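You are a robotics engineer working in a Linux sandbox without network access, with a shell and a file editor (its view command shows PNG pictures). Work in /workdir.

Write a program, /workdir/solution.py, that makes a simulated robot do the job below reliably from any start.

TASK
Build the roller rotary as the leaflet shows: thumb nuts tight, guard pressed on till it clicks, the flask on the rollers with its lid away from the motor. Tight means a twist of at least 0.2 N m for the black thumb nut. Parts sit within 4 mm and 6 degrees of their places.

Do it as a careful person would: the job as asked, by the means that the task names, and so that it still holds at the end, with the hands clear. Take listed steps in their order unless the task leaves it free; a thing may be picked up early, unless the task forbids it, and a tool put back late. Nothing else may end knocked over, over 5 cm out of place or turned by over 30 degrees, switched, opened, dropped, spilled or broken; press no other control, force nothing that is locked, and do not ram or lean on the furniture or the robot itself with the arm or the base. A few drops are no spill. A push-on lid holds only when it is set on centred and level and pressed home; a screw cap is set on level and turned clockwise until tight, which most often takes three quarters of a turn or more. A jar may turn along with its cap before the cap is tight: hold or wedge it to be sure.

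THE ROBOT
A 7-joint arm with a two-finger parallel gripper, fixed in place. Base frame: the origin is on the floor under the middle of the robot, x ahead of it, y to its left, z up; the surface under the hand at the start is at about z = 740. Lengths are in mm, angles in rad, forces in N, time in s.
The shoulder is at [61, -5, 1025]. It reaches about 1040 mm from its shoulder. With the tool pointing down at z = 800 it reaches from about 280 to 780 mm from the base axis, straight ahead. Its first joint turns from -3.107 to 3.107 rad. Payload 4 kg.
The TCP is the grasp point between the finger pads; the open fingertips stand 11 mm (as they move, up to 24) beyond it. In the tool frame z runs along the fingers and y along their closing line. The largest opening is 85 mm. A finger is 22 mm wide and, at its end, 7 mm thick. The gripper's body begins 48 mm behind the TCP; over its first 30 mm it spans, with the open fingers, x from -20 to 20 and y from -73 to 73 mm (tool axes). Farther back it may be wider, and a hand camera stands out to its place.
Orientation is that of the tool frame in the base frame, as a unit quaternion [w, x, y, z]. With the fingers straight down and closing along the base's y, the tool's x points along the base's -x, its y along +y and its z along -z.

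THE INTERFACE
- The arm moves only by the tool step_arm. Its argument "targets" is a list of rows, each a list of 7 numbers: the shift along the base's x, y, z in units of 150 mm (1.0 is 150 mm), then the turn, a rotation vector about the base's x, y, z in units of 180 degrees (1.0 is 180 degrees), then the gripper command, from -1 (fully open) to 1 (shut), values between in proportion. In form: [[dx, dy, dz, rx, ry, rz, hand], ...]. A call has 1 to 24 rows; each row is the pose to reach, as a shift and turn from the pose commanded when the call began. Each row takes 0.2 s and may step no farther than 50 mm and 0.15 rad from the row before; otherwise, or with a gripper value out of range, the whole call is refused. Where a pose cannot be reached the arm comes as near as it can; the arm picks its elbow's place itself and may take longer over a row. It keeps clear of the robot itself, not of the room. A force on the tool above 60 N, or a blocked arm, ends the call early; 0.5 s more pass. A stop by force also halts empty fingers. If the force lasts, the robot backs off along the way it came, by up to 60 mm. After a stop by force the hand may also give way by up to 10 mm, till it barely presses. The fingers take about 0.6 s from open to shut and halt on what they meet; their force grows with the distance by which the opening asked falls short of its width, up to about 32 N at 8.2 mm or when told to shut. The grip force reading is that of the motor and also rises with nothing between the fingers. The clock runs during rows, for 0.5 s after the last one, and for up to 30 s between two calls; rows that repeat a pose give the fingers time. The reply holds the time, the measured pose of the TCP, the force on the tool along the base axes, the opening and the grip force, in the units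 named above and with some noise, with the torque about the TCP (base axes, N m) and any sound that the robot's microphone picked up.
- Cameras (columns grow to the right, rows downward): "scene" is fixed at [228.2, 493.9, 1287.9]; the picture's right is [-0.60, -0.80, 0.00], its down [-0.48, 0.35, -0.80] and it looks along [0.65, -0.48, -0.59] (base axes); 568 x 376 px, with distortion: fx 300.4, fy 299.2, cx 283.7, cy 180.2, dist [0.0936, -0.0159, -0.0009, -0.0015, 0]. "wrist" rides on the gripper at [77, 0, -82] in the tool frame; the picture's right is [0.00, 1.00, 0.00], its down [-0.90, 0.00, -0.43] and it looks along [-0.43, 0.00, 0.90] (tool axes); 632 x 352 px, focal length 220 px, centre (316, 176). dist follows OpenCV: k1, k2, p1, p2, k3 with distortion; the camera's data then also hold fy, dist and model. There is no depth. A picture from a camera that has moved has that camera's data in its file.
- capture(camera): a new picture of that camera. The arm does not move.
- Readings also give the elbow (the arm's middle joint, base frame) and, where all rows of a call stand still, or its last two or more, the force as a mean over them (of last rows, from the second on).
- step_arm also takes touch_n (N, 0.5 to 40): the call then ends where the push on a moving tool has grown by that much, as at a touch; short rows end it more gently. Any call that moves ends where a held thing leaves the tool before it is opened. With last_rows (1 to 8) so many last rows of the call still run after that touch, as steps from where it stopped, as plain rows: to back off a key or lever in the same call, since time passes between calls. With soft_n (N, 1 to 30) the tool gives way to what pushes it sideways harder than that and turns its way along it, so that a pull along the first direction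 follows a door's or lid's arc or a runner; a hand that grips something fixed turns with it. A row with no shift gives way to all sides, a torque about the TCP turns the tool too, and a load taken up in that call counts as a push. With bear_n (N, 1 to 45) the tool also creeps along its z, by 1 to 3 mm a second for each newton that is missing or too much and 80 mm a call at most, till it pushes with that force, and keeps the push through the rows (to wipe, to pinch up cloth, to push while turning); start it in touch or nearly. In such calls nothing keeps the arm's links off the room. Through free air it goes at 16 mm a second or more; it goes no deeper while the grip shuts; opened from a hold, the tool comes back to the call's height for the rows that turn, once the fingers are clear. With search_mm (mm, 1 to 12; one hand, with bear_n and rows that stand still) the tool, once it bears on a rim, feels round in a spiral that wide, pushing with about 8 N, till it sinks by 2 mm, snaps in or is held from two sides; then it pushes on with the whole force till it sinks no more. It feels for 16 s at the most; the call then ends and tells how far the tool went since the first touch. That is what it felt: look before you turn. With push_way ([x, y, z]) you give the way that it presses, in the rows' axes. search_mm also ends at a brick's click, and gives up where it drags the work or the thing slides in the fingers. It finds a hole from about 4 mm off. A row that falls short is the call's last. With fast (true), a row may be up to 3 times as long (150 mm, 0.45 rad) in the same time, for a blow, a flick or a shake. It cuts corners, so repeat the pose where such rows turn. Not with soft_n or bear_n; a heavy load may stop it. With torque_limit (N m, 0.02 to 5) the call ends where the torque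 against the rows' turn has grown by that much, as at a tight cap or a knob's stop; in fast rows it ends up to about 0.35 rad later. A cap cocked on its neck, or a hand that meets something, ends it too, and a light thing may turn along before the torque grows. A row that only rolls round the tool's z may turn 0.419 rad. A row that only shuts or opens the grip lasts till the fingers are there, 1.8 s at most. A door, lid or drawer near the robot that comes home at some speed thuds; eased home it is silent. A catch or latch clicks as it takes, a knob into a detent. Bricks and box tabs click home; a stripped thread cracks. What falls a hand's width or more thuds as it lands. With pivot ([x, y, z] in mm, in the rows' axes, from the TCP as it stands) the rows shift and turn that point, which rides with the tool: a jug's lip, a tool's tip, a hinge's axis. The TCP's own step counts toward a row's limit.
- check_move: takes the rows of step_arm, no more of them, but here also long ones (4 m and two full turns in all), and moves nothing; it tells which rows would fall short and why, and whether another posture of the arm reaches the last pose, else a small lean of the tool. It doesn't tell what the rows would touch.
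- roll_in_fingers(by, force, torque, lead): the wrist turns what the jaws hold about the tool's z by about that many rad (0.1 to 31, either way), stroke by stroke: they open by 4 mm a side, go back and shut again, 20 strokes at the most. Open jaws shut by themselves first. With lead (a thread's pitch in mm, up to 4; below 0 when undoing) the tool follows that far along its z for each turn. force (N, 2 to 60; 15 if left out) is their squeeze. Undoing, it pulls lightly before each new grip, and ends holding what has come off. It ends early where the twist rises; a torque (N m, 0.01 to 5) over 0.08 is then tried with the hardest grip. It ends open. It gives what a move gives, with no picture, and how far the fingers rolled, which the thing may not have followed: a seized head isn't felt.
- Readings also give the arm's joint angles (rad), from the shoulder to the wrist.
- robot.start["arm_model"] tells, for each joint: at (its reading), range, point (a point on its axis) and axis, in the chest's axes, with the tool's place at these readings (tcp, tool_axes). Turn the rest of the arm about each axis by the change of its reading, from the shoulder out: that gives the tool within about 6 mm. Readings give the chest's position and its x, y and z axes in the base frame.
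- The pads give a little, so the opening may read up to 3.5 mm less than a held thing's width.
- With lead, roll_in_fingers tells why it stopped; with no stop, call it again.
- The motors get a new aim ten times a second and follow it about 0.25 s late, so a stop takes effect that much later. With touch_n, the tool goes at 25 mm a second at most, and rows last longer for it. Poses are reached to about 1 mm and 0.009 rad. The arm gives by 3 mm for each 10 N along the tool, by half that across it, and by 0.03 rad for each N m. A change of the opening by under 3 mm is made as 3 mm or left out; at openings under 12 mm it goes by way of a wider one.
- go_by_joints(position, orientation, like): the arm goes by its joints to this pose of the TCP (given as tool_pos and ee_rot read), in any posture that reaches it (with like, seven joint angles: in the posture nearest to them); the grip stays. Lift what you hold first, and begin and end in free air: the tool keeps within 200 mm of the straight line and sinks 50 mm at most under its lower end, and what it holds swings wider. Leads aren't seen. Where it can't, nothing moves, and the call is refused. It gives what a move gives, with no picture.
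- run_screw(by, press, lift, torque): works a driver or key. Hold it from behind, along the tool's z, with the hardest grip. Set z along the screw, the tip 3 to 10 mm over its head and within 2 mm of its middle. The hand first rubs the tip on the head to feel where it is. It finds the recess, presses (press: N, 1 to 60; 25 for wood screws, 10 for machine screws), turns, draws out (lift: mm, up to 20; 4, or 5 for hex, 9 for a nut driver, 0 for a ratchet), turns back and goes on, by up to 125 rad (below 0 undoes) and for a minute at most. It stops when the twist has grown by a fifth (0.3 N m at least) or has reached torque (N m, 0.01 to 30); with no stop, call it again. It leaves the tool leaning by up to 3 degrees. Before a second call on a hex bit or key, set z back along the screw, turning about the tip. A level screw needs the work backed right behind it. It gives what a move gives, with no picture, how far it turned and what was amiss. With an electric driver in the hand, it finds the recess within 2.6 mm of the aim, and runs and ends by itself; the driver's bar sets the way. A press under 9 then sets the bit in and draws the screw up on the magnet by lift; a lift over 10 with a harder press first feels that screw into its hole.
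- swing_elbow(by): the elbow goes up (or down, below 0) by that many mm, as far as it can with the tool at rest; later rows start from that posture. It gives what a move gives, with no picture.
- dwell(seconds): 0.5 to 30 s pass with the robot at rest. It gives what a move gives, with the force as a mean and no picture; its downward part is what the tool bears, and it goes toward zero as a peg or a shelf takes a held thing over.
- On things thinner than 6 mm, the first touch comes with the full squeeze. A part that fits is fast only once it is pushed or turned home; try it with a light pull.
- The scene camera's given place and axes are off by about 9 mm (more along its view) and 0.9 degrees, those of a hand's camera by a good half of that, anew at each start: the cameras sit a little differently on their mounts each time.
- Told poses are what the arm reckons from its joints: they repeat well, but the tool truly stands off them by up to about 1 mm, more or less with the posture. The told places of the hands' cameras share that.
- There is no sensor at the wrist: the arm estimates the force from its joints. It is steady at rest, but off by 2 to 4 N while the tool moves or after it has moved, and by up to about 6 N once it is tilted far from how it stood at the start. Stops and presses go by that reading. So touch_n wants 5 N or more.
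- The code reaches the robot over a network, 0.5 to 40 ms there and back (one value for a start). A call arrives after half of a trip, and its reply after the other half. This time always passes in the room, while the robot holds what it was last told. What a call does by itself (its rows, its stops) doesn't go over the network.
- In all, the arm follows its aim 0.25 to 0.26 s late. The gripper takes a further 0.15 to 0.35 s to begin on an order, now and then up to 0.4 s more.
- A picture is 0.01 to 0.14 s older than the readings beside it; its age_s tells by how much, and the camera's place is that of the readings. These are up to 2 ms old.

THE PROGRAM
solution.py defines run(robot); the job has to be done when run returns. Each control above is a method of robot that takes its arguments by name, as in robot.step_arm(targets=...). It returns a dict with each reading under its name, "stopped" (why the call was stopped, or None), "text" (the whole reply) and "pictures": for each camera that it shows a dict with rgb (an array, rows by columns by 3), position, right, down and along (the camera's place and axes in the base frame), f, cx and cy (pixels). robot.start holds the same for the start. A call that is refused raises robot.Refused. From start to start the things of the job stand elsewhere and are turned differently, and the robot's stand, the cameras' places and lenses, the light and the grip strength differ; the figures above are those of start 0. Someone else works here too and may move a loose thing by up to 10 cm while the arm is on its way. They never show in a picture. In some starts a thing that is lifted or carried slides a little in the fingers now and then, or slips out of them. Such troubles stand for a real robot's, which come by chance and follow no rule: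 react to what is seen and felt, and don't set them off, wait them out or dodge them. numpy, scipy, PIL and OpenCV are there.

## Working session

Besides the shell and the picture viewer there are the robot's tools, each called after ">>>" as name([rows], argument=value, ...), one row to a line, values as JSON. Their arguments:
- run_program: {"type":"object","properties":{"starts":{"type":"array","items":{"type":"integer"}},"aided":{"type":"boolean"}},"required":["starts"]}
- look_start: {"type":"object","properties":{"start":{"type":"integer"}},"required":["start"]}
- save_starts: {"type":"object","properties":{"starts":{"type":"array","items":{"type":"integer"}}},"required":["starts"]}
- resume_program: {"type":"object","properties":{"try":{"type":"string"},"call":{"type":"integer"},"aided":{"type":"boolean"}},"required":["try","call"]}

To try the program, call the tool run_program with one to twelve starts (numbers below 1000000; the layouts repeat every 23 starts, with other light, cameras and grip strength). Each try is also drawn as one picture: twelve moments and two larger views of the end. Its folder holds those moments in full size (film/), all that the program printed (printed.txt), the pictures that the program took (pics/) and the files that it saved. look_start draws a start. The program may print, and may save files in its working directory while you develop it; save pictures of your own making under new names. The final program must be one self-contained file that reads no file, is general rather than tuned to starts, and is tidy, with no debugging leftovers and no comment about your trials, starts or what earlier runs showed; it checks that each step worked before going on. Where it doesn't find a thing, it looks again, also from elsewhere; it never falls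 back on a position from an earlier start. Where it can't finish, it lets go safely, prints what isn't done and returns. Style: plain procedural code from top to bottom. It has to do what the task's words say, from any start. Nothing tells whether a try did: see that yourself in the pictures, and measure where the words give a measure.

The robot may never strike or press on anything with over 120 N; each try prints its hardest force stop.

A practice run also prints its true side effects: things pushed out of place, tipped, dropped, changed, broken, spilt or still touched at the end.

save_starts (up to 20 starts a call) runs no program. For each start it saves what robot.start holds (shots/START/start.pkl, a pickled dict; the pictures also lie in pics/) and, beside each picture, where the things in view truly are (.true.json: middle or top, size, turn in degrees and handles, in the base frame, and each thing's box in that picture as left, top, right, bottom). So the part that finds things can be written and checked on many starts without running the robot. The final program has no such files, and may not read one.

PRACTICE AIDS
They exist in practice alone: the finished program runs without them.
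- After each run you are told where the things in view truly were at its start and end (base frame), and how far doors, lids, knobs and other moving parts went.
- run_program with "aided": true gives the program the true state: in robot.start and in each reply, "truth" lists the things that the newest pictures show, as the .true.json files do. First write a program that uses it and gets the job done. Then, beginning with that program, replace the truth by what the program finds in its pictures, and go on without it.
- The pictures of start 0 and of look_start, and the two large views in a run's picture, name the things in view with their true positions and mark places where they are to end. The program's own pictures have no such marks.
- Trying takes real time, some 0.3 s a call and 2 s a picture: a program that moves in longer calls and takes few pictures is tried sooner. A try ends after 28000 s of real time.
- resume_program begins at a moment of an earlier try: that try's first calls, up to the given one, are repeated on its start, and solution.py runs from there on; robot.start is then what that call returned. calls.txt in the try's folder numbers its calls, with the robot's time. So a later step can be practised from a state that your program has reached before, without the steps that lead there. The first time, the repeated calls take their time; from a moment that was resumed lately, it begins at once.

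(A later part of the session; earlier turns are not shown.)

View /workdir/runs/054_start259/film.png

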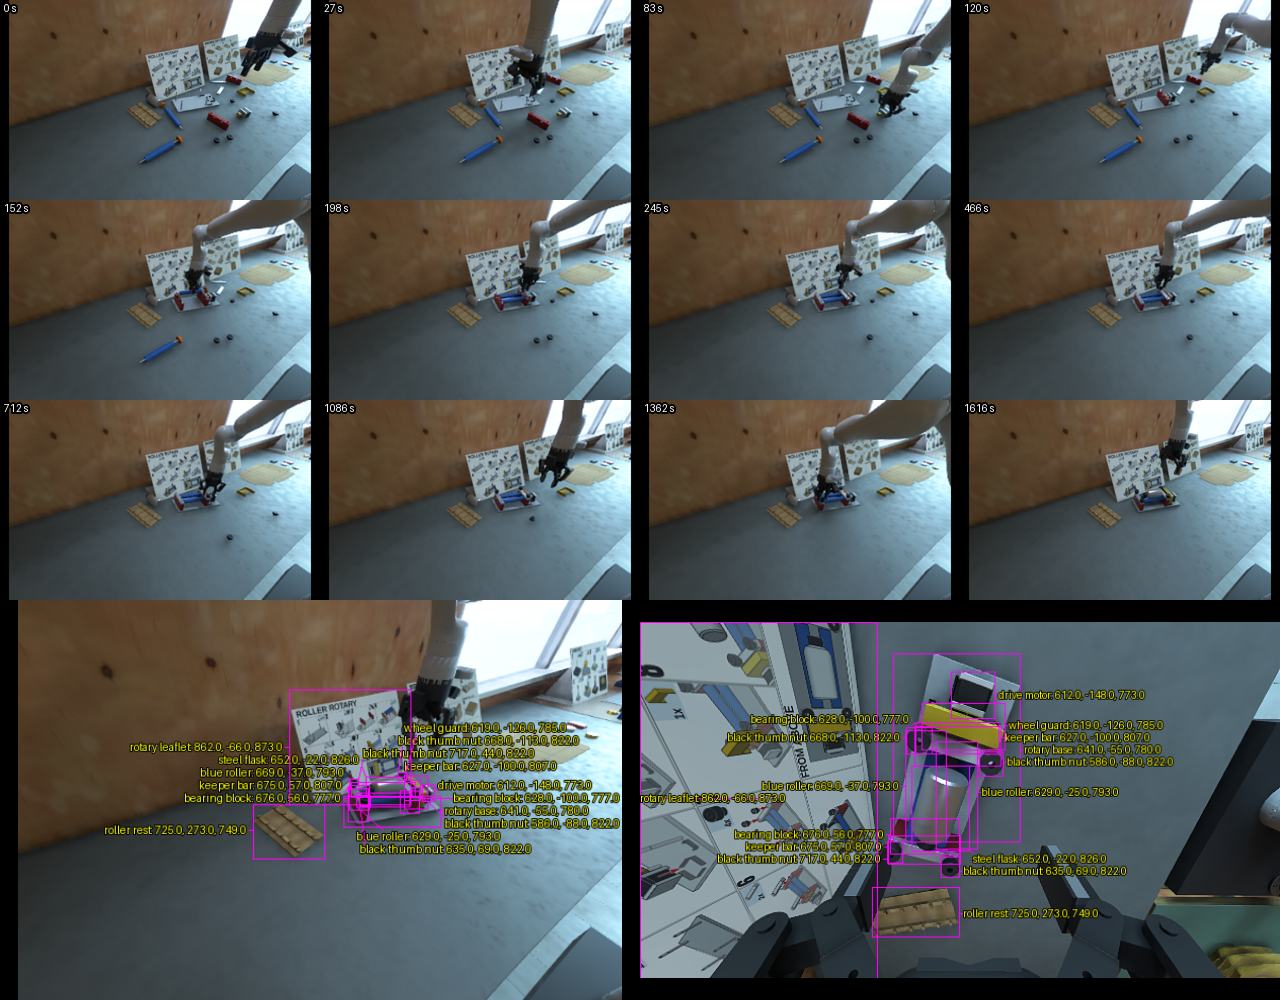

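View /workdir/runs/054_start266/film.png

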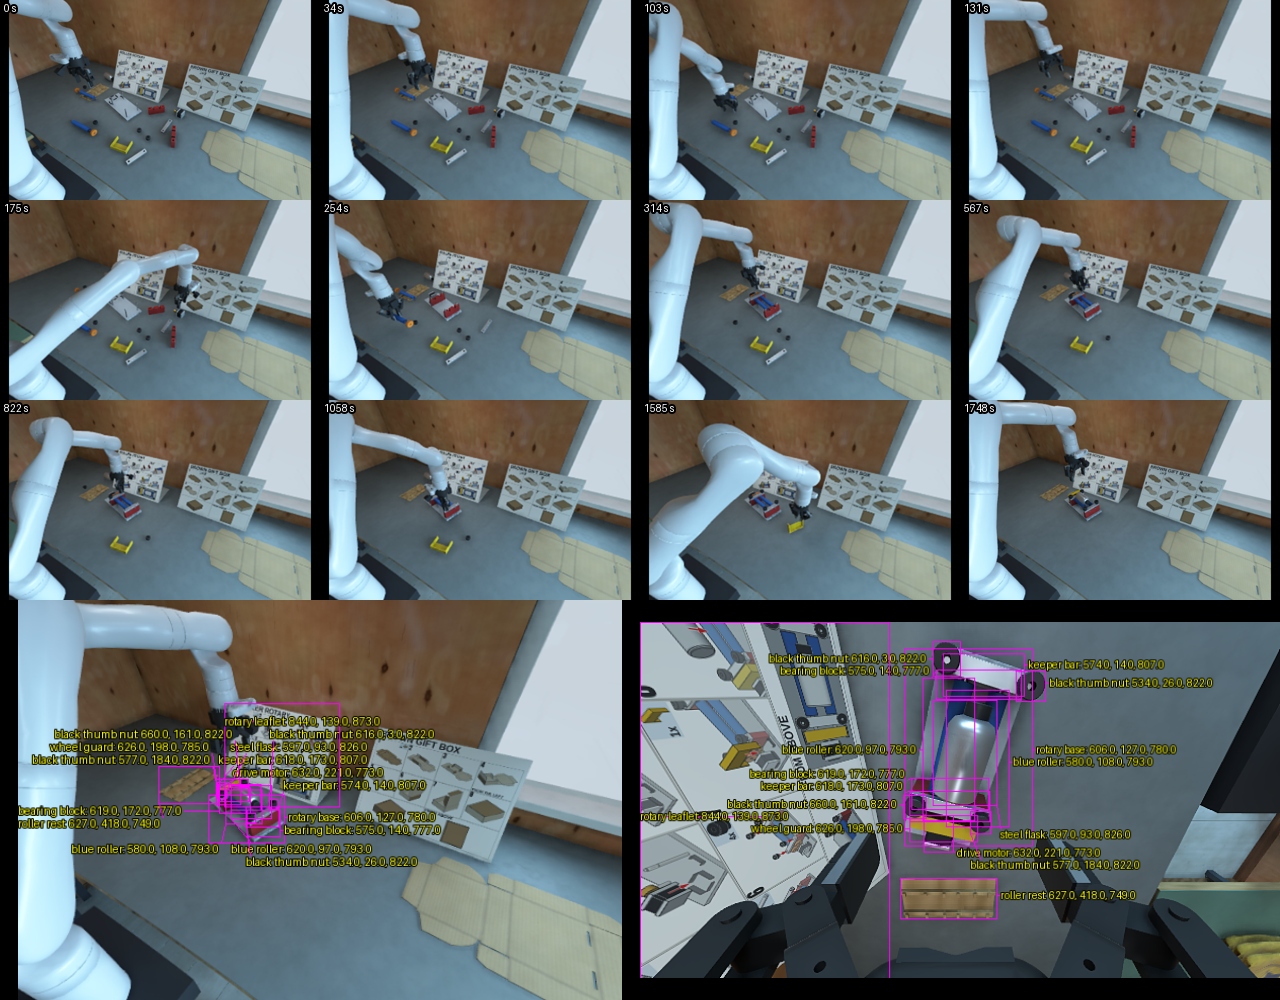

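```bash
cd /workdir && cat src/b_parts.py && cat src/i_job.py
```

```text
# ---------------------------------------------------------------- the parts

TABLE = 740.0
PLATE_TOP, STUD_TOP, STUD_XS, STUD_Y = 12.0, 80.4, (-47.4, 116.8), 43.0
POCKET_X, CLIP_X, ROLLER_Y, ROLLER_Z = -109.5, -74.4, 21.0, 53.0
BOTH = (-1, 1)


def base_shape():
    solids = [box((-140, 140), (-59, 59), (0, 11.4), "pale")]
    for s in BOTH:
        solids += [box((POCKET_X - 16, POCKET_X + 16), (s * 22, s * 25.3), (11.4, 20.8), "dark"),
                   box((POCKET_X + s * 20.7, POCKET_X + s * 23.7), (-14, 14), (11.4, 20.8), "dark"),
                   box((CLIP_X - 11, CLIP_X + 11), (s * 47.2, s * 50.4), (11.4, 19), "dark")]
        solids += [box((CLIP_X + t * 12.1, CLIP_X + t * 14.3), (s * 41.6, s * 50.4), (11.4, 19.3), "dark") for t in BOTH]
        for x in STUD_XS:
            solids += [rod(2, (11.4, 77.4), 3.8, "steel", (x, s * STUD_Y), 12),
                       rod(2, (77.4, STUD_TOP), (3.8, 3), "steel", (x, s * STUD_Y), 12)]
    return shape(solids, pitch=4.0)


def block_shape():
    solids = [box((-54, 54), (-10, 10), (0, 36.6), "red"),
              prism(1, [(-16.4, 36.6), (16.4, 36.6), (16.4, 47), (13.5, 50), (-13.5, 50), (-16.4, 47)], -10, 10, "red")]
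    solids += [prism(1, [(s * 25.6, 36.6), (s * 54, 36.6), (s * 54, 50), (s * 28.5, 50), (s * 25.6, 47)], -10, 10, "red")
               for s in BOTH]
    return shape(solids, [(2, z, (s * STUD_Y, 0), 4.4, side) for s in BOTH for z, side in ((0, -1), (50, 1))])


def motor_shape():
    core = [(-20.8, -17), (-17, -20.8), (17, -20.8), (20.8, -17), (20.8, 17), (17, 20.8), (-17, 20.8), (-20.8, 17)]
    return shape([box((s * 12.5, s * 19.5), (-20.7, 20.7), (-20.7, 20.7), "grey") for s in BOTH] +
                 [prism(0, core, -12.5, 12.5, "dark"), rod(0, (19.5, 31.6), 2.3, "steel", sides=8),
                  rod(0, (31.6, 43.7), 10.2, "brass")])


@functools.cache
def hand_shape(opening):
    """The gripper, its camera and the wrist, in the tool's axes."""
    half, tip = opening / 2, fingertip(opening)
    solids = []
    for s in BOTH:
        links = [(half - 1, tip - 37), (half + 32, tip - 37), (76, -65), (76, -95), (5, -95), (min(half - 2, 12), -55)]
        solids += [box((-11, 11), (s * half, s * (half + 7.5)), (tip - 38, tip), "dark"),
                   box((-11, 11), (s * (half + 7.5), s * (half + 12)), (tip - 38, tip - 9), "dark"),
                   prism(0, [(s * y, z) for y, z in links], -20, 20, "dark")]
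    solids += [box((-20, 20), (-40, 40), (-90, -48), "dark"), rod(2, (-360, -86), 45, "dark", sides=8),
               box((35, 103), (-15, 15), (-120, -73), "dark"), box((-63, -30), (-19, 19), (-118, -68), "dark"),
               box((30, 88), (-46, 46), (-170, -132), "dark")]
    return hull(solids)


def fingertip(opening):
    """How far the fingertips stand beyond the TCP."""
    return float(np.sqrt(57.15 ** 2 - (opening / 2 - 5.4) ** 2) - 32.7)


SHAPES = {
    "base": base_shape(),
    "motor": motor_shape(),
    "block": block_shape(),
    "roller": shape([rod(0, (-100.6, -90.6), 18, "orange"), rod(0, (-90.6, 103.5), 4, "steel", sides=12),
                     rod(0, (-59.6, 79.4), 12, "blue")]),
    "bar": shape([box((-53.8, 53.8), (-9.9, 9.9), (-5, 5), "grey")],
                 [(2, 5 * side, (s * STUD_Y, 0), 4.4, side) for s in BOTH for side in BOTH]),
    "nut": shape([rod(2, (0, 8.8), 8, "dark"), rod(2, (8.8, 20.3), 13, "dark")],
                 [(2, 20.5, (0, 0), 3.9, 1), (2, 0, (0, 0), 3.9, -1)]),
    "guard": shape([box((-11, 11), (-45.8, 45.8), (63, 66), "yellow"), box((-11, -8.3), (-42, 42), (28, 63), "yellow")] +
                   [box((-11, 11), (s * 42, s * 45.8), (0.5, 63), "yellow") for s in BOTH]),
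    "flask": shape([rod(0, (-54, -51), (24, 27), "steel"), rod(0, (-51, 27), 27, "steel"),
                    rod(0, (27, 35), (27, 22), "steel"), rod(0, (35, 39), (22, 14), "steel"),
                    rod(0, (39, 54), 14, "dark")]),
    "rest": shape([box((-55, 55), (-95, 95), (0, 5), "wood"), box((-41, -31), (-95, 95), (5, 14), "wood"),
                   box((19, 29), (-95, 95), (5, 14), "wood")], pitch=4.0),
    "leaflet": shape([prism(0, [(-96, 0), (96, 0), (58, 265), (56, 265)], -210, 210, "steel")], pitch=8.0),
}
SHAPES["rest"].cloud = shape([box((-55, 55), (-95, 95), (0, 5), "wood"), box((-41, 41), (-95, 95), (5, 18), "wood")]).cloud

# The ways that each kind can lie: which of its axes is up, and how high its origin is then. It is laid out in the first.
LYING = {
    "motor": [(Z, 21), (X, 19.5)],
    "block": [(Z, 0), (Y, 10), (-Z, 50), (X, 54)],
    "roller": [(Z, 18)],
    "bar": [(Z, 5), (Y, 10)],
    "nut": [(Z, 0), (-Z, 20.5), (X, 13), (unit(8.8 * X + 5 * Z), 7)],
    "guard": [(X, 11), (Z, 0), (-X, 11), (-Z, 66), (Y, 46)],
    "flask": [(Z, 30), (X, 54)],
    "rest": [(Z, 0)],
}


def lying_pose(up, height):
    turn = X * np.pi if up[2] < 0 else unit(np.cross(up, Z)) * np.arccos(up[2])
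    return pose((0, 0, height), turn)


def turns_about(axis, count):
    return [pose(turn=axis * 2 * np.pi * k / count) for k in range(count)]


# The turns that leave each kind looking and working the same.
ALIKE = {
    "motor": turns_about(X, 4),
    "block": turns_about(Z, 2),
    "roller": turns_about(X, 72),
    "bar": turns_about(Z, 2) + turns_about(X, 2)[1:] + turns_about(Y, 2)[1:],
    "nut": turns_about(Z, 24),
    "guard": [pose()],
    "flask": turns_about(X, 72),
}
AXES = {"roller": X, "flask": X, "nut": Z}  # of the round kinds

# The turn that leaves a kind looking much the same, though it is then the wrong way round.
FLIPS = {"block": pose(50 * Z, X * np.pi), "nut": pose(20.5 * Z, X * np.pi),
         **dict.fromkeys(("motor", "guard", "flask"), pose(turn=Z * np.pi))}

# Pinches: the point between the pads, the closing line, the width there, how far the fingertips may pass the point,
# and, where given, how far the point lies off the middle of the pads.
PINCHES = {
    "motor": [((0, 0, 0), Y, 41.5, (6, 1))],
    "block": [((0, 0, 40), Y, 20, (5, 1)), ((0, 0, 25), Z, 50, (5, 1)), ((35, 0, 25), Z, 50, (3,)),
              ((35, 0, 30), Y, 20, (5,)), ((0, 0, 14), Y, 20, (3,))],
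    "roller": [((5, 0, 0), Y, 24, (5, 3))],
    "bar": [((0, 0, 0), Y, 20, (2, 0.5, -1)), ((28, 0, 0), Y, 20, (0.5,)), ((0, 5, 0), Z, 10, (3, 1))],
    "nut": [((0, 0, 14.5), Y, 26, (5, 2))] + [((0, 0, 13), Y, 26, (1,), s * 5) for s in BOTH],
    "guard": [((0, 0, 63), X, 22, (2.5,))] + [((0, s * 44, z), Y, 4, (3, -1)) for s in BOTH for z in (24, 32, 50, 14)],
    "flask": [((-8, 0, 0), Y, 54, (9, 5)), ((17, 0, 0), Y, 54, (6, 3, 1)), ((-36, 0, 0), Y, 54, (6, 3, 1)),
              ((23, 0, 0), Y, 54, (4, 2))],
}
# ---------------------------------------------------------------- the job

NUT_TORQUES = 0.4, 0.3  # N m, well over what counts as tight; the second is for fingers that slip at the first
NUT_PITCH = 1.25  # mm a turn
MOST_PRESS = 54  # N on the guard
TRIES = 14  # for one step


def step(what, kind, place, rise, most_lean=16, drop=0.0, push=2.0, slack=4.0, finish=None):
    """One step of the leaflet: where on the base a part belongs, how it is brought there, and what is then done to it.

    It comes straight down over rise, with the tool leaning by most_lean at most, to drop over its place. The hand aims
    deeper than that by push; if it stops higher by more than slack, the part has caught on something.
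    """
    return SimpleNamespace(what=what, kind=kind, place=place, rise=rise, most_lean=most_lean, drop=drop, push=push,
                           slack=slack, finish=finish, part=None, no_grasp=False)


def steps():
    """The leaflet's steps in their order."""
    across = Z * 90 * DEG
    return [
        step("the motor in its pocket", "motor", pose((POCKET_X, 0, PLATE_TOP + 21)), 16),
        *(step("a bearing block on its studs", "block", pose((x, 0, PLATE_TOP), across), 74) for x in STUD_XS),
        *(step("a roller in its notches", "roller", pose((24.7, side * ROLLER_Y, ROLLER_Z)), 22) for side in BOTH),
        *(step("a keeper bar on its studs", "bar", pose((x, 0, 67), across), 21, drop=3, push=0) for x in STUD_XS),
        *(step("a thumb nut tight", "nut", pose((x, side * STUD_Y, 72)), 8, 4.5, drop=8, push=6, slack=3.5, finish=tighten)
          for x in STUD_XS for side in BOTH),
        step("the guard clicked on", "guard", pose((CLIP_X, 0, PLATE_TOP)), 76, 10, drop=3, slack=0, finish=press_home),
        step("the flask on the rollers", "flask", pose((34.8, 0, ROLLER_Z + 32.7)), 20, 45),
    ]


def is_seated(part, seat, views, leeway=1.0, height=0.0):
    """Whether the pictures show a part in its seat, or at a height over it; those from afar need more leeway."""
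    goal, middle = now.base.at @ seat.place @ pose(Z * height), SHAPES[part.kind].corners.mean(0)
    at, likeness = refine(part.kind, goal, views, [2, 2, 2, 0.03, 0.03, 0.03], (6, 4, 3, 2, 2), part)
    off, turned = np.linalg.norm(apply(at, middle) - apply(goal, middle)), np.linalg.norm(turn_between(goal, at))
    trace("seated", part.kind, apply(inverse(goal) @ at, middle) - middle, turned / DEG, likeness, truly(part.kind, seat.place))
    in_place = likeness > 0.42 / leeway ** 2 and off < 3.8 * leeway and turned < 4.5 * DEG * leeway
    return in_place and not is_flipped(part, at, views)


def mark_done(part, seat, height=0.0):
    """Count a part to the rotary from now on; a nut may still stand at a height on its stud."""
    part.at, part.done, seat.height = now.base.at @ seat.place, True, height


def check_seated(part, seat):
    view = look()
    check_base(view)
    if not is_seated(part, seat, [view]):
        part.done = False
        raise Trouble(f"the {part.kind} is not seen in its seat")
    mark_done(part, seat)


def set_in(part, seat):
    """Put a part in its seat; a nut, on the first turn of its thread. A nut found on its stud is not pulled at."""
    *aside, height = apply(inverse(now.base.at @ seat.place) @ part.at, 10 * Z) - 10 * Z
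    if part.kind != "nut":
        let_go(bring(part, seat).opening)
        check_seated(part, seat)
    elif np.hypot(*aside) < 6:
        mark_done(part, seat, np.clip(height, 0, seat.drop))
    else:
        bring(part, seat)
        mark_done(part, seat, seat.drop - FIRST_TWIST * NUT_PITCH / (2 * np.pi))
        now.held = None


def tighten(part, seat):
    """Run a nut down its stud till it has twice withstood the torque, centring the fingers on it anew for each round."""
    hold, withstood = inverse(pose(Z * (10 + fingertip(26))) @ DOWN), 0
    set_opening(38)
    for _ in range(9):
        angles = now.reply["joint angles"]
        if abs(angles[2]) > 1.1:  # the strokes have swung the elbow far out: wind back and begin anew from above
            slide(drawn_in(shifted(now.aim, 60 * Z) @ pose(turn=Z * 0.8 * angles[6])))
            check_base(look())
        afar = distance(now.tool, part.at) > 60
        near = upright((0, 0, 0), np.pi) if afar else now.tool
        tool = nearest_alike("nut", seat_pose(seat, max(seat.height, 0)), near @ hold) @ inverse(hold)
        if afar:
            travel(drawn_in(shifted(tool, 35 * Z)))
        trace("centre", (tool - now.tool)[:3, 3])
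        slide(tool, 8)
        note(now.robot.roll_in_fingers(by=31, force=20, torque=NUT_TORQUES[int(seat.height < -3)], lead=NUT_PITCH))
        seat.height -= now.reply["fingers rolled"] * NUT_PITCH / (2 * np.pi)
        trace("roll", seat.height, now.reply["strokes"], readings())
        stop = now.reply["stopped"] or ""
        if "nothing" in stop:
            part.done = False
            raise Trouble("the fingers lost the nut")
        withstood += "torque asked for" in stop
        if withstood == 2:
            break
    else:
        raise Trouble("the nut did not come tight")
    let_go(46)
    view = look()
    check_base(view)
    if not is_seated(part, seat, [view]) and seat.height > 2:
        raise Trouble("the nut stuck before it was down")


def press_home(part, seat):
    """Press on the guard's roof with the shut fingers, a little harder each time, till it clicks."""
    if "snap" not in now.heard:
        set_opening(0)
        roof = now.base.at @ seat.place @ pose(Z * (66 + fingertip(0)))
        tools = [roof @ turn @ DOWN for turn in turns_about(Z, 4)]
        tool = min(tools, key=lambda t: np.linalg.norm(turn_between(now.tool, t)))
        travel(shifted(tool, 25 * Z))
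        slide(shifted(tool, -5 * Z), 3, touch_n=6)
        while "snap" not in now.heard and np.linalg.norm(now.reply["force"]) < MOST_PRESS:
            give_way = np.multiply(now.reply["force"], (0.08, 0.08, 0))
            if now.aim[2, 3] < tool[2, 3] - 60 or not slide(shifted(now.aim, give_way - 2 * Z)):
                break
            trace("press", now.tool[2, 3] - tool[2, 3], readings())
        slide(shifted(tool, 50 * Z))
        set_opening(85)
        check_seated(part, seat)
    if "snap" not in now.heard:  # a leg may stand on the rim of its clip
        part.done = False
        set_in(part, seat)
        raise Trouble("the guard did not click and was set on anew")


def recover(part, seat):
    """After a trouble: free the hand and find out where the part now is."""
    free_hand()
    place = part.at[:3, 3]
    views = views_round(place)
    if not part.done and distance(part.at, now.base.at @ seat.place) < 90 and follow_base(views, 24, 6):
        for height in (0, 4, 8) if part.kind == "nut" else (0,):
            if not part.done and is_seated(part, seat, views, height=height):
                mark_done(part, seat, height)
    unsure = part.kind == "nut" or not best_views(views, SHAPES[part.kind], part.at, 1, part)
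    if unsure and not part.done:
        forget(part)  # its supposed place is hidden, or it is a nut, which looks much the same turned over
    take_stock(views, window_round(place))


def do_step(seat):
    now.heard = ""
    for attempt in range(TRIES):
        try:
            if attempt and seat.part:
                recover(seat.part, seat)
            if not (seat.part and seat.part.done):
                seat.part = loose_part(seat.kind)
                set_in(seat.part, seat)
            if seat.finish:
                seat.finish(seat.part, seat)
            return
        except (Trouble, now.robot.Refused) as trouble:
            trace("TROUBLE", trouble)
            print(f"Trouble with {seat.what}: {trouble}.")
    raise Trouble(f"{seat.what} was tried {TRIES} times")


def inspect(seats):
    """Look the rotary over, from more places if need be. Gives the steps whose parts are not seen in their seats."""
    set_opening(85)
    for along in (0, 80, -80):
        if seats:
            views = views_round(apply(now.base.at, X * along))
            follow_base(views, 110, 30)
            seats = [seat for seat in seats if not is_seated(seat.part, seat, views, 1.35)]
    return seats


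def give_up():
    """Let go safely: on a free patch of the table or, where the arm can't get there, on what lies below."""
    try:
        free_hand()
    except (Trouble, now.robot.Refused):
        slide(shifted(now.aim, Z * (TABLE - now.aim[2, 3])), 10, touch_n=6)
        let_go(85)


def begin(robot):
    now.robot, now.grip, now.held, now.heard = robot, -1.0, None, ""
    now.lens, now.calibrated, now.mounts, now.things = pose(), False, [], []
    now.scan_shifts = itertools.cycle(SCAN_SHIFTS)
    note(robot.start)


def run(robot):
    begin(robot)
    seats = steps()
    left = list(seats)
    try:
        survey()
        while left:
            do_step(left[0])
            left.pop(0)
        left = inspect(seats)
    except (Trouble, robot.Refused) as trouble:
        print(f"Stopped: {trouble}.")
        give_up()
    print(f"Not done: {'; '.join(seat.what for seat in left)}." if left else "The rotary is built.")
```

```bash
cd /workdir && cat src/h_handle.py
```

```text
# ---------------------------------------------------------------- taking and putting

FIRST_TWIST = 2.4  # rad that a nut is turned before the fingers first open


def fit_propped(part, view):
    """The poses with one side raised, as on the edge of something, that fit a picture well; each with its likeness."""
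    body = SHAPES[part.kind]
    for axis in (0 * X, *(turn[:3, 0] for turn in turns_about(Z, 6))):
        tilted = nudged(part.at, body, np.r_[0, 0, 0, axis * 8 * DEG])
        tilted = shifted(tilted, Z * (lowest(body, part.at) - lowest(body, tilted)))
        at, likeness = refine(part.kind, tilted, [view], [4, 4, 6, 0.1, 0.1, 0.06], (14, 9, 5, 3, 2), part, by_colour=False)
        if likeness > 0.7 and lowest(body, at) > TABLE - 3:
            yield at, likeness


def follow(part, view, shift):
    """Bring a part's pose up to date from one close picture, unless it is hidden there. Gives the change."""
    if not best_views([view], SHAPES[part.kind], part.at, 1, part):
        return pose()
    reaches = (8, 5, 3, 2, 2) if shift > 1 else (5, 3, 2)
    at, likeness = refine(part.kind, part.at, [view], play(part.kind, shift), reaches, part, by_colour=False)
    if likeness < 0.6 and part.kind not in AXES:
        at, likeness = max(fit_propped(part, view), key=lambda f: f[1], default=(at, likeness))
    trace("follow", part.kind, (at - part.at)[:3, 3], turn_between(part.at, at) / DEG, likeness)
    if likeness < 0.38:
        raise Trouble(f"the {part.kind} is not where it was")
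    change, part.at = at @ inverse(part.at), at
    return change


def pick(part, take):
    """Take a part and lift it clear. It is looked at from above and once more from between the fingers.

    It is left where it is if it turns out to lie tilted or the other way round, which calls for another grasp.
    """
    if abs(opening() - take.opening) > 3:
        set_opening(take.opening)
    above = take.tool @ pose(-75 * Z)
    view = look_from(shifted(above, Z * max(0, CARRY_HEIGHT - lowest(hand_shape(opening()), above))))
    point = apply(take.tool, Z * fingertip(take.width))
    change = follow(part, view, 2)
    if change[2, 2] < np.cos(5 * DEG) and part.kind not in AXES:
        return
    if is_flipped(part, part.at, best_views([view], SHAPES[part.kind], part.at, 1, part)):
        part.at = part.at @ FLIPS[part.kind]
        return
    tool = drawn_in(pose(apply(change, point), Z * heading(change)) @ pose(-point) @ take.tool, 1.5)
    ready = drawn_in(tool @ pose(-45 * Z))
    if not (slide(ready) and slide(tool, 15, touch_n=10)) and distance(now.tool, tool) > 2.5:
        raise Trouble(f"the hand met something on its way to the {part.kind}")
    follow(part, look(), 1)
    set_opening(0)
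    if not take.width - 4.5 < now.reply["gripper_width"] < take.width + 3:
        set_opening(take.opening)
        raise Trouble(f"the grasp missed the {part.kind}")
    now.held, now.hold = part, between_pads(inverse(now.tool) @ part.at, part.kind, take.grasp)
    now.width = now.reply["gripper_width"]
    lift()


def lift():
    """Raise the held part straight up till it is clear of the loose parts, and of the rotary where it is over that."""
    part, body, at, built = now.held, SHAPES[now.held.kind], now.tool @ now.hold, rotary()
    under = built[np.linalg.norm(built[:, :2] - at[:2, 3], axis=1) < body.radius]
    rise = max(CARRY_HEIGHT, under[:, 2].max(initial=0) + 8) - min(lowest(body, at), lowest(hand_shape(opening()), now.tool))
    if not send([drawn_in(shifted(now.aim, Z * h)) for h in (4, 12, *np.linspace(25, max(rise, 30), 4))]):
        raise Trouble(f"the {part.kind} did not come up ({now.reply['stopped']})")


def between_pads(hold, kind, grasp):
    """A part's pose in the hand once the pads have centred and squared it: the planned one, shifted and pitched."""
    planned, point = inverse(grasps(kind).tools[grasp]), grasps(kind).points[grasp]
    hold = nearest_alike(kind, hold, planned)
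    square = pose(turn=Y * turn_between(planned, hold)[1]) @ planned
    return shifted(square, (apply(hold, point) - apply(square, point)) * (1, 0, 1))


def nearest_alike(kind, at, other):
    """Of the poses that look the same as this one, the one that is turned least from another."""
    best = max((at @ turn for turn in ALIKE[kind]), key=lambda p: np.trace(p[:3, :3].T @ other[:3, :3]))
    if kind in AXES:
        return best @ pose(turn=AXES[kind] * (turn_between(best, other) @ best[:3, :3] @ AXES[kind]))
    return best


def still_held():
    return now.held is not None and now.reply["gripper_width"] > now.width / 2


def check_hold(view):
    """Measure how the held part sits in the fingers; it may have slid or swung in them."""
    part, body = now.held, SHAPES[now.held.kind]
    if not still_held():
        raise Trouble(f"the {part.kind} slipped out of the fingers")
    to_camera, pinch = inverse(now.mount @ now.lens), pose(Z * (fingertip(opening()) - 8))
    dim = part.kind == "nut"  # black between black fingers: its tilt and depth hardly show
    smooth = part.kind == "flask"  # only its ends show that it has slid lengthwise
    thin = part.kind == "guard"  # the pads don't square it, and just three short edges show that it has slid
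    spread = [2, 0.5, 0.5, 0.004, 0.004, 0.004] if dim else [3, 0.7, 3, 0.02 if thin else 0.006, 0.06, 0.006]

    def measure(shift, depth, pitch):
        def hold(x):
            return pinch @ pose(x[:3] + (shift, 0, depth), x[3:] + Y * pitch * DEG) @ inverse(pinch) @ now.hold

        x, met = fit(lambda x: [(view, body, to_camera @ hold(x), ())], spread, (8, 5, 3, 2, 2))
        return (met + crosswise_share(view, body, to_camera @ hold(x))) / 2 if thin else met, hold(x)

    met, hold = measure(0, 0, 0)
    if smooth or met < (0.55 if dim else 0.75):
        starts = itertools.product((0, -6, 6) + (-12, 12) * smooth, (0, 3, 6), (0,) if dim else (0, -8, 8, -18, 18))
        best = max((measure(*start) for start in starts), key=lambda m: m[0])
        met, hold = best if best[0] > met + 0.06 else (met, hold)
    if met < 0.5:
        raise Trouble(f"the {part.kind} does not sit in the fingers as it should")
    trace("held", met, (hold - now.hold)[:3, 3], turn_between(now.hold, hold) / DEG)
    now.hold, part.at = hold, view.told @ inverse(now.mount) @ hold


def tool_for(at, near):
    """The tool's pose that puts the held part there, turned as little as may be from a given one."""
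    return nearest_alike(now.held.kind, at, near @ now.hold) @ inverse(now.hold)


def let_go(width):
    """Open the fingers and draw them back."""
    if now.held:
        now.held.at, now.held = now.tool @ now.hold, None
    set_opening(width)
    send([drawn_in(now.aim @ pose(-Z * back)) for back in (4, 10, 20, 40, 60)])


def lay_down(part, put):
    """Put the held part down on the table."""
    travel(drawn_in(shifted(put.tool, Z * (CARRY_HEIGHT - TABLE))))
    check_hold(look())
    tool = tool_for(put.tool @ inverse(grasps(part.kind).tools[put.grasp]), put.tool)
    tool = shifted(tool, Z * (TABLE - lowest(SHAPES[part.kind], tool @ now.hold)))
    if not slide(shifted(tool, 45 * Z)):
        raise Trouble(f"the {part.kind} was not laid down ({now.reply['stopped']})")
    slide(shifted(tool, -2 * Z), 10, touch_n=6)
    if now.tool[2, 3] > tool[2, 3] + 5 or not still_held():
        raise Trouble(f"the {part.kind} was not laid down ({now.reply['stopped']})")
    let_go(put.opening)


def insert(part, seat, put):
    """Lower the held part into its seat. Where it catches on something, look again and try a little to one side."""
    travel(drawn_in(shifted(put.tool, Z * (seat.rise + 8))))
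    for aside in ((0, 0), (0.8, 0), (-1.5, 0), (2.2, 0), (0, 1.5), (0, -1.5)):
        view = look()
        check_hold(view)
        check_base(view)
        tool = tool_for(seat_pose(seat, seat.drop), put.tool) @ pose((*aside, 0))
        if not in_reach(shifted(tool, Z * seat.rise), -1):
            raise Trouble(f"the {part.kind} can't be brought to its seat as it is held")
        if not slide(shifted(tool, Z * seat.rise), 6):
            raise Trouble(f"the arm was stopped over the seat ({now.reply['stopped']})")
        slide(shifted(tool, -Z * seat.push), 10, touch_n=12)
        short = now.tool[2, 3] - tool[2, 3]
        trace("insert", part.kind, aside, "short", short, (now.tool - tool)[:2, 3], truly(part.kind, seat.place))
        if not still_held():
            raise Trouble(f"the {part.kind} slipped out of the fingers")
        if short < seat.slack and (part.kind != "nut" or short > -seat.slack and catch_thread()):
            return
        slide(drawn_in(shifted(tool, Z * (seat.rise + 8))))
    raise Trouble(f"the {part.kind} does not go into its seat")


def catch_thread():
    """Press the held nut on the stud's tip and turn it on. Tells whether it then withstands a light pull."""
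    pressed = shifted(now.tool @ now.hold, -3 * Z)
    turning = [pressed @ pose(turn=-Z * angle) @ inverse(now.hold) for angle in np.linspace(0, FIRST_TWIST, 7)]
    send(turning)
    level = now.tool[2, 3]
    slide(shifted(now.aim, Z * (level + 2.5 - now.aim[2, 3])))
    trace("pull", now.tool[2, 3] - level, readings())
    if now.tool[2, 3] < level + 1.5 and still_held():
        slide(shifted(now.aim, -2.5 * Z))
        return True
    send([shifted(tool, 6 * Z) for tool in turning[::-1]])
    return False


def drag(part):
    """Press the shut fingers lightly on a part and drag it toward free room."""
    tool, way = drag_way(part)
    set_opening(0)
    travel(shifted(tool, 25 * Z))
    if not slide(shifted(tool, -6 * Z), 4, touch_n=6):
        slide(shifted(now.aim, -3.5 * Z))
        trace("drag", (now.tool - tool)[:3, 3], way, readings())
        slide(shifted(now.aim, way), 5)
        part.at = shifted(part.at, way)


def bring(part, seat):
    """Bring a part into its seat, by way of the table where the grasp has to change. The fingers stay shut on it."""
    for _ in range(8):
        plan = route(part, seat)
        if plan is None:
            if seat.no_grasp:  # a second look has shown no grasp either
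                drag(part)
            seat.no_grasp = True
            raise Trouble(f"no grasp was found for the {part.kind} where it lay")
        take, put, stage = plan
        trace("route", part.kind, part.at[:3, 3], "stage" if stage else "direct", [np.r_[spin_and_lean(t.tool)][:3] / DEG for t in (take, put)], take.opening, put.opening)
        pick(part, take)
        if now.held and stage:
            lay_down(part, put)
        elif now.held:
            insert(part, seat, put)
            return put
    raise Trouble(f"the {part.kind} could not be brought into a good grasp")


def free_hand():
    """Get the hand empty and clear of everything, after a trouble."""
    if still_held():
        lift()
        put_aside(now.held)
    else:
        if now.held:
            at = now.tool @ now.hold
            now.held.at, now.held = shifted(at, Z * (TABLE - lowest(SHAPES[now.held.kind], at))), None
        send([drawn_in(now.aim @ pose(-Z * back)) for back in (8, 20, 40, 70)])
    set_opening(85)


def put_aside(part):
    """Lay the held part on a free patch of the table in whichever way it is nearest to lying, going down by touch."""
    spots, at = free_spots(obstacles(part), SHAPES[part.kind].radius), now.tool @ now.hold
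    ups = [turn[:3, :3] @ up for up, _ in LYING[part.kind] for turn in ALIKE[part.kind]]
    up = at[:3, :3] @ max(ups, key=lambda u: at[2, :3] @ u)
    spin, lean = spin_and_lean(pose(turn=unit(np.cross(up, Z)) * np.arccos(min(1, up[2]))) @ now.tool)
    lean = unit(lean) * min(np.linalg.norm(lean), 50 * DEG)
    tools = np.array([pose((*spot, TABLE + 60)) @ turn @ upright((0, 0, 0), spin, lean * share)
                      for spot in spots for share in (1, 0.5) for turn in turns_about(Z, 12)])
    tool = tools[(strain(tools, 56) + np.repeat([0, 3, 1, 4], 12)).argmin()]
    tool = shifted(tool, Z * (TABLE - lowest(SHAPES[part.kind], tool @ now.hold)))
    travel(shifted(tool, Z * (CARRY_HEIGHT - TABLE)))
    slide(shifted(tool, -10 * Z), 10, touch_n=6)
    let_go(min(85, now.width + 20))
```

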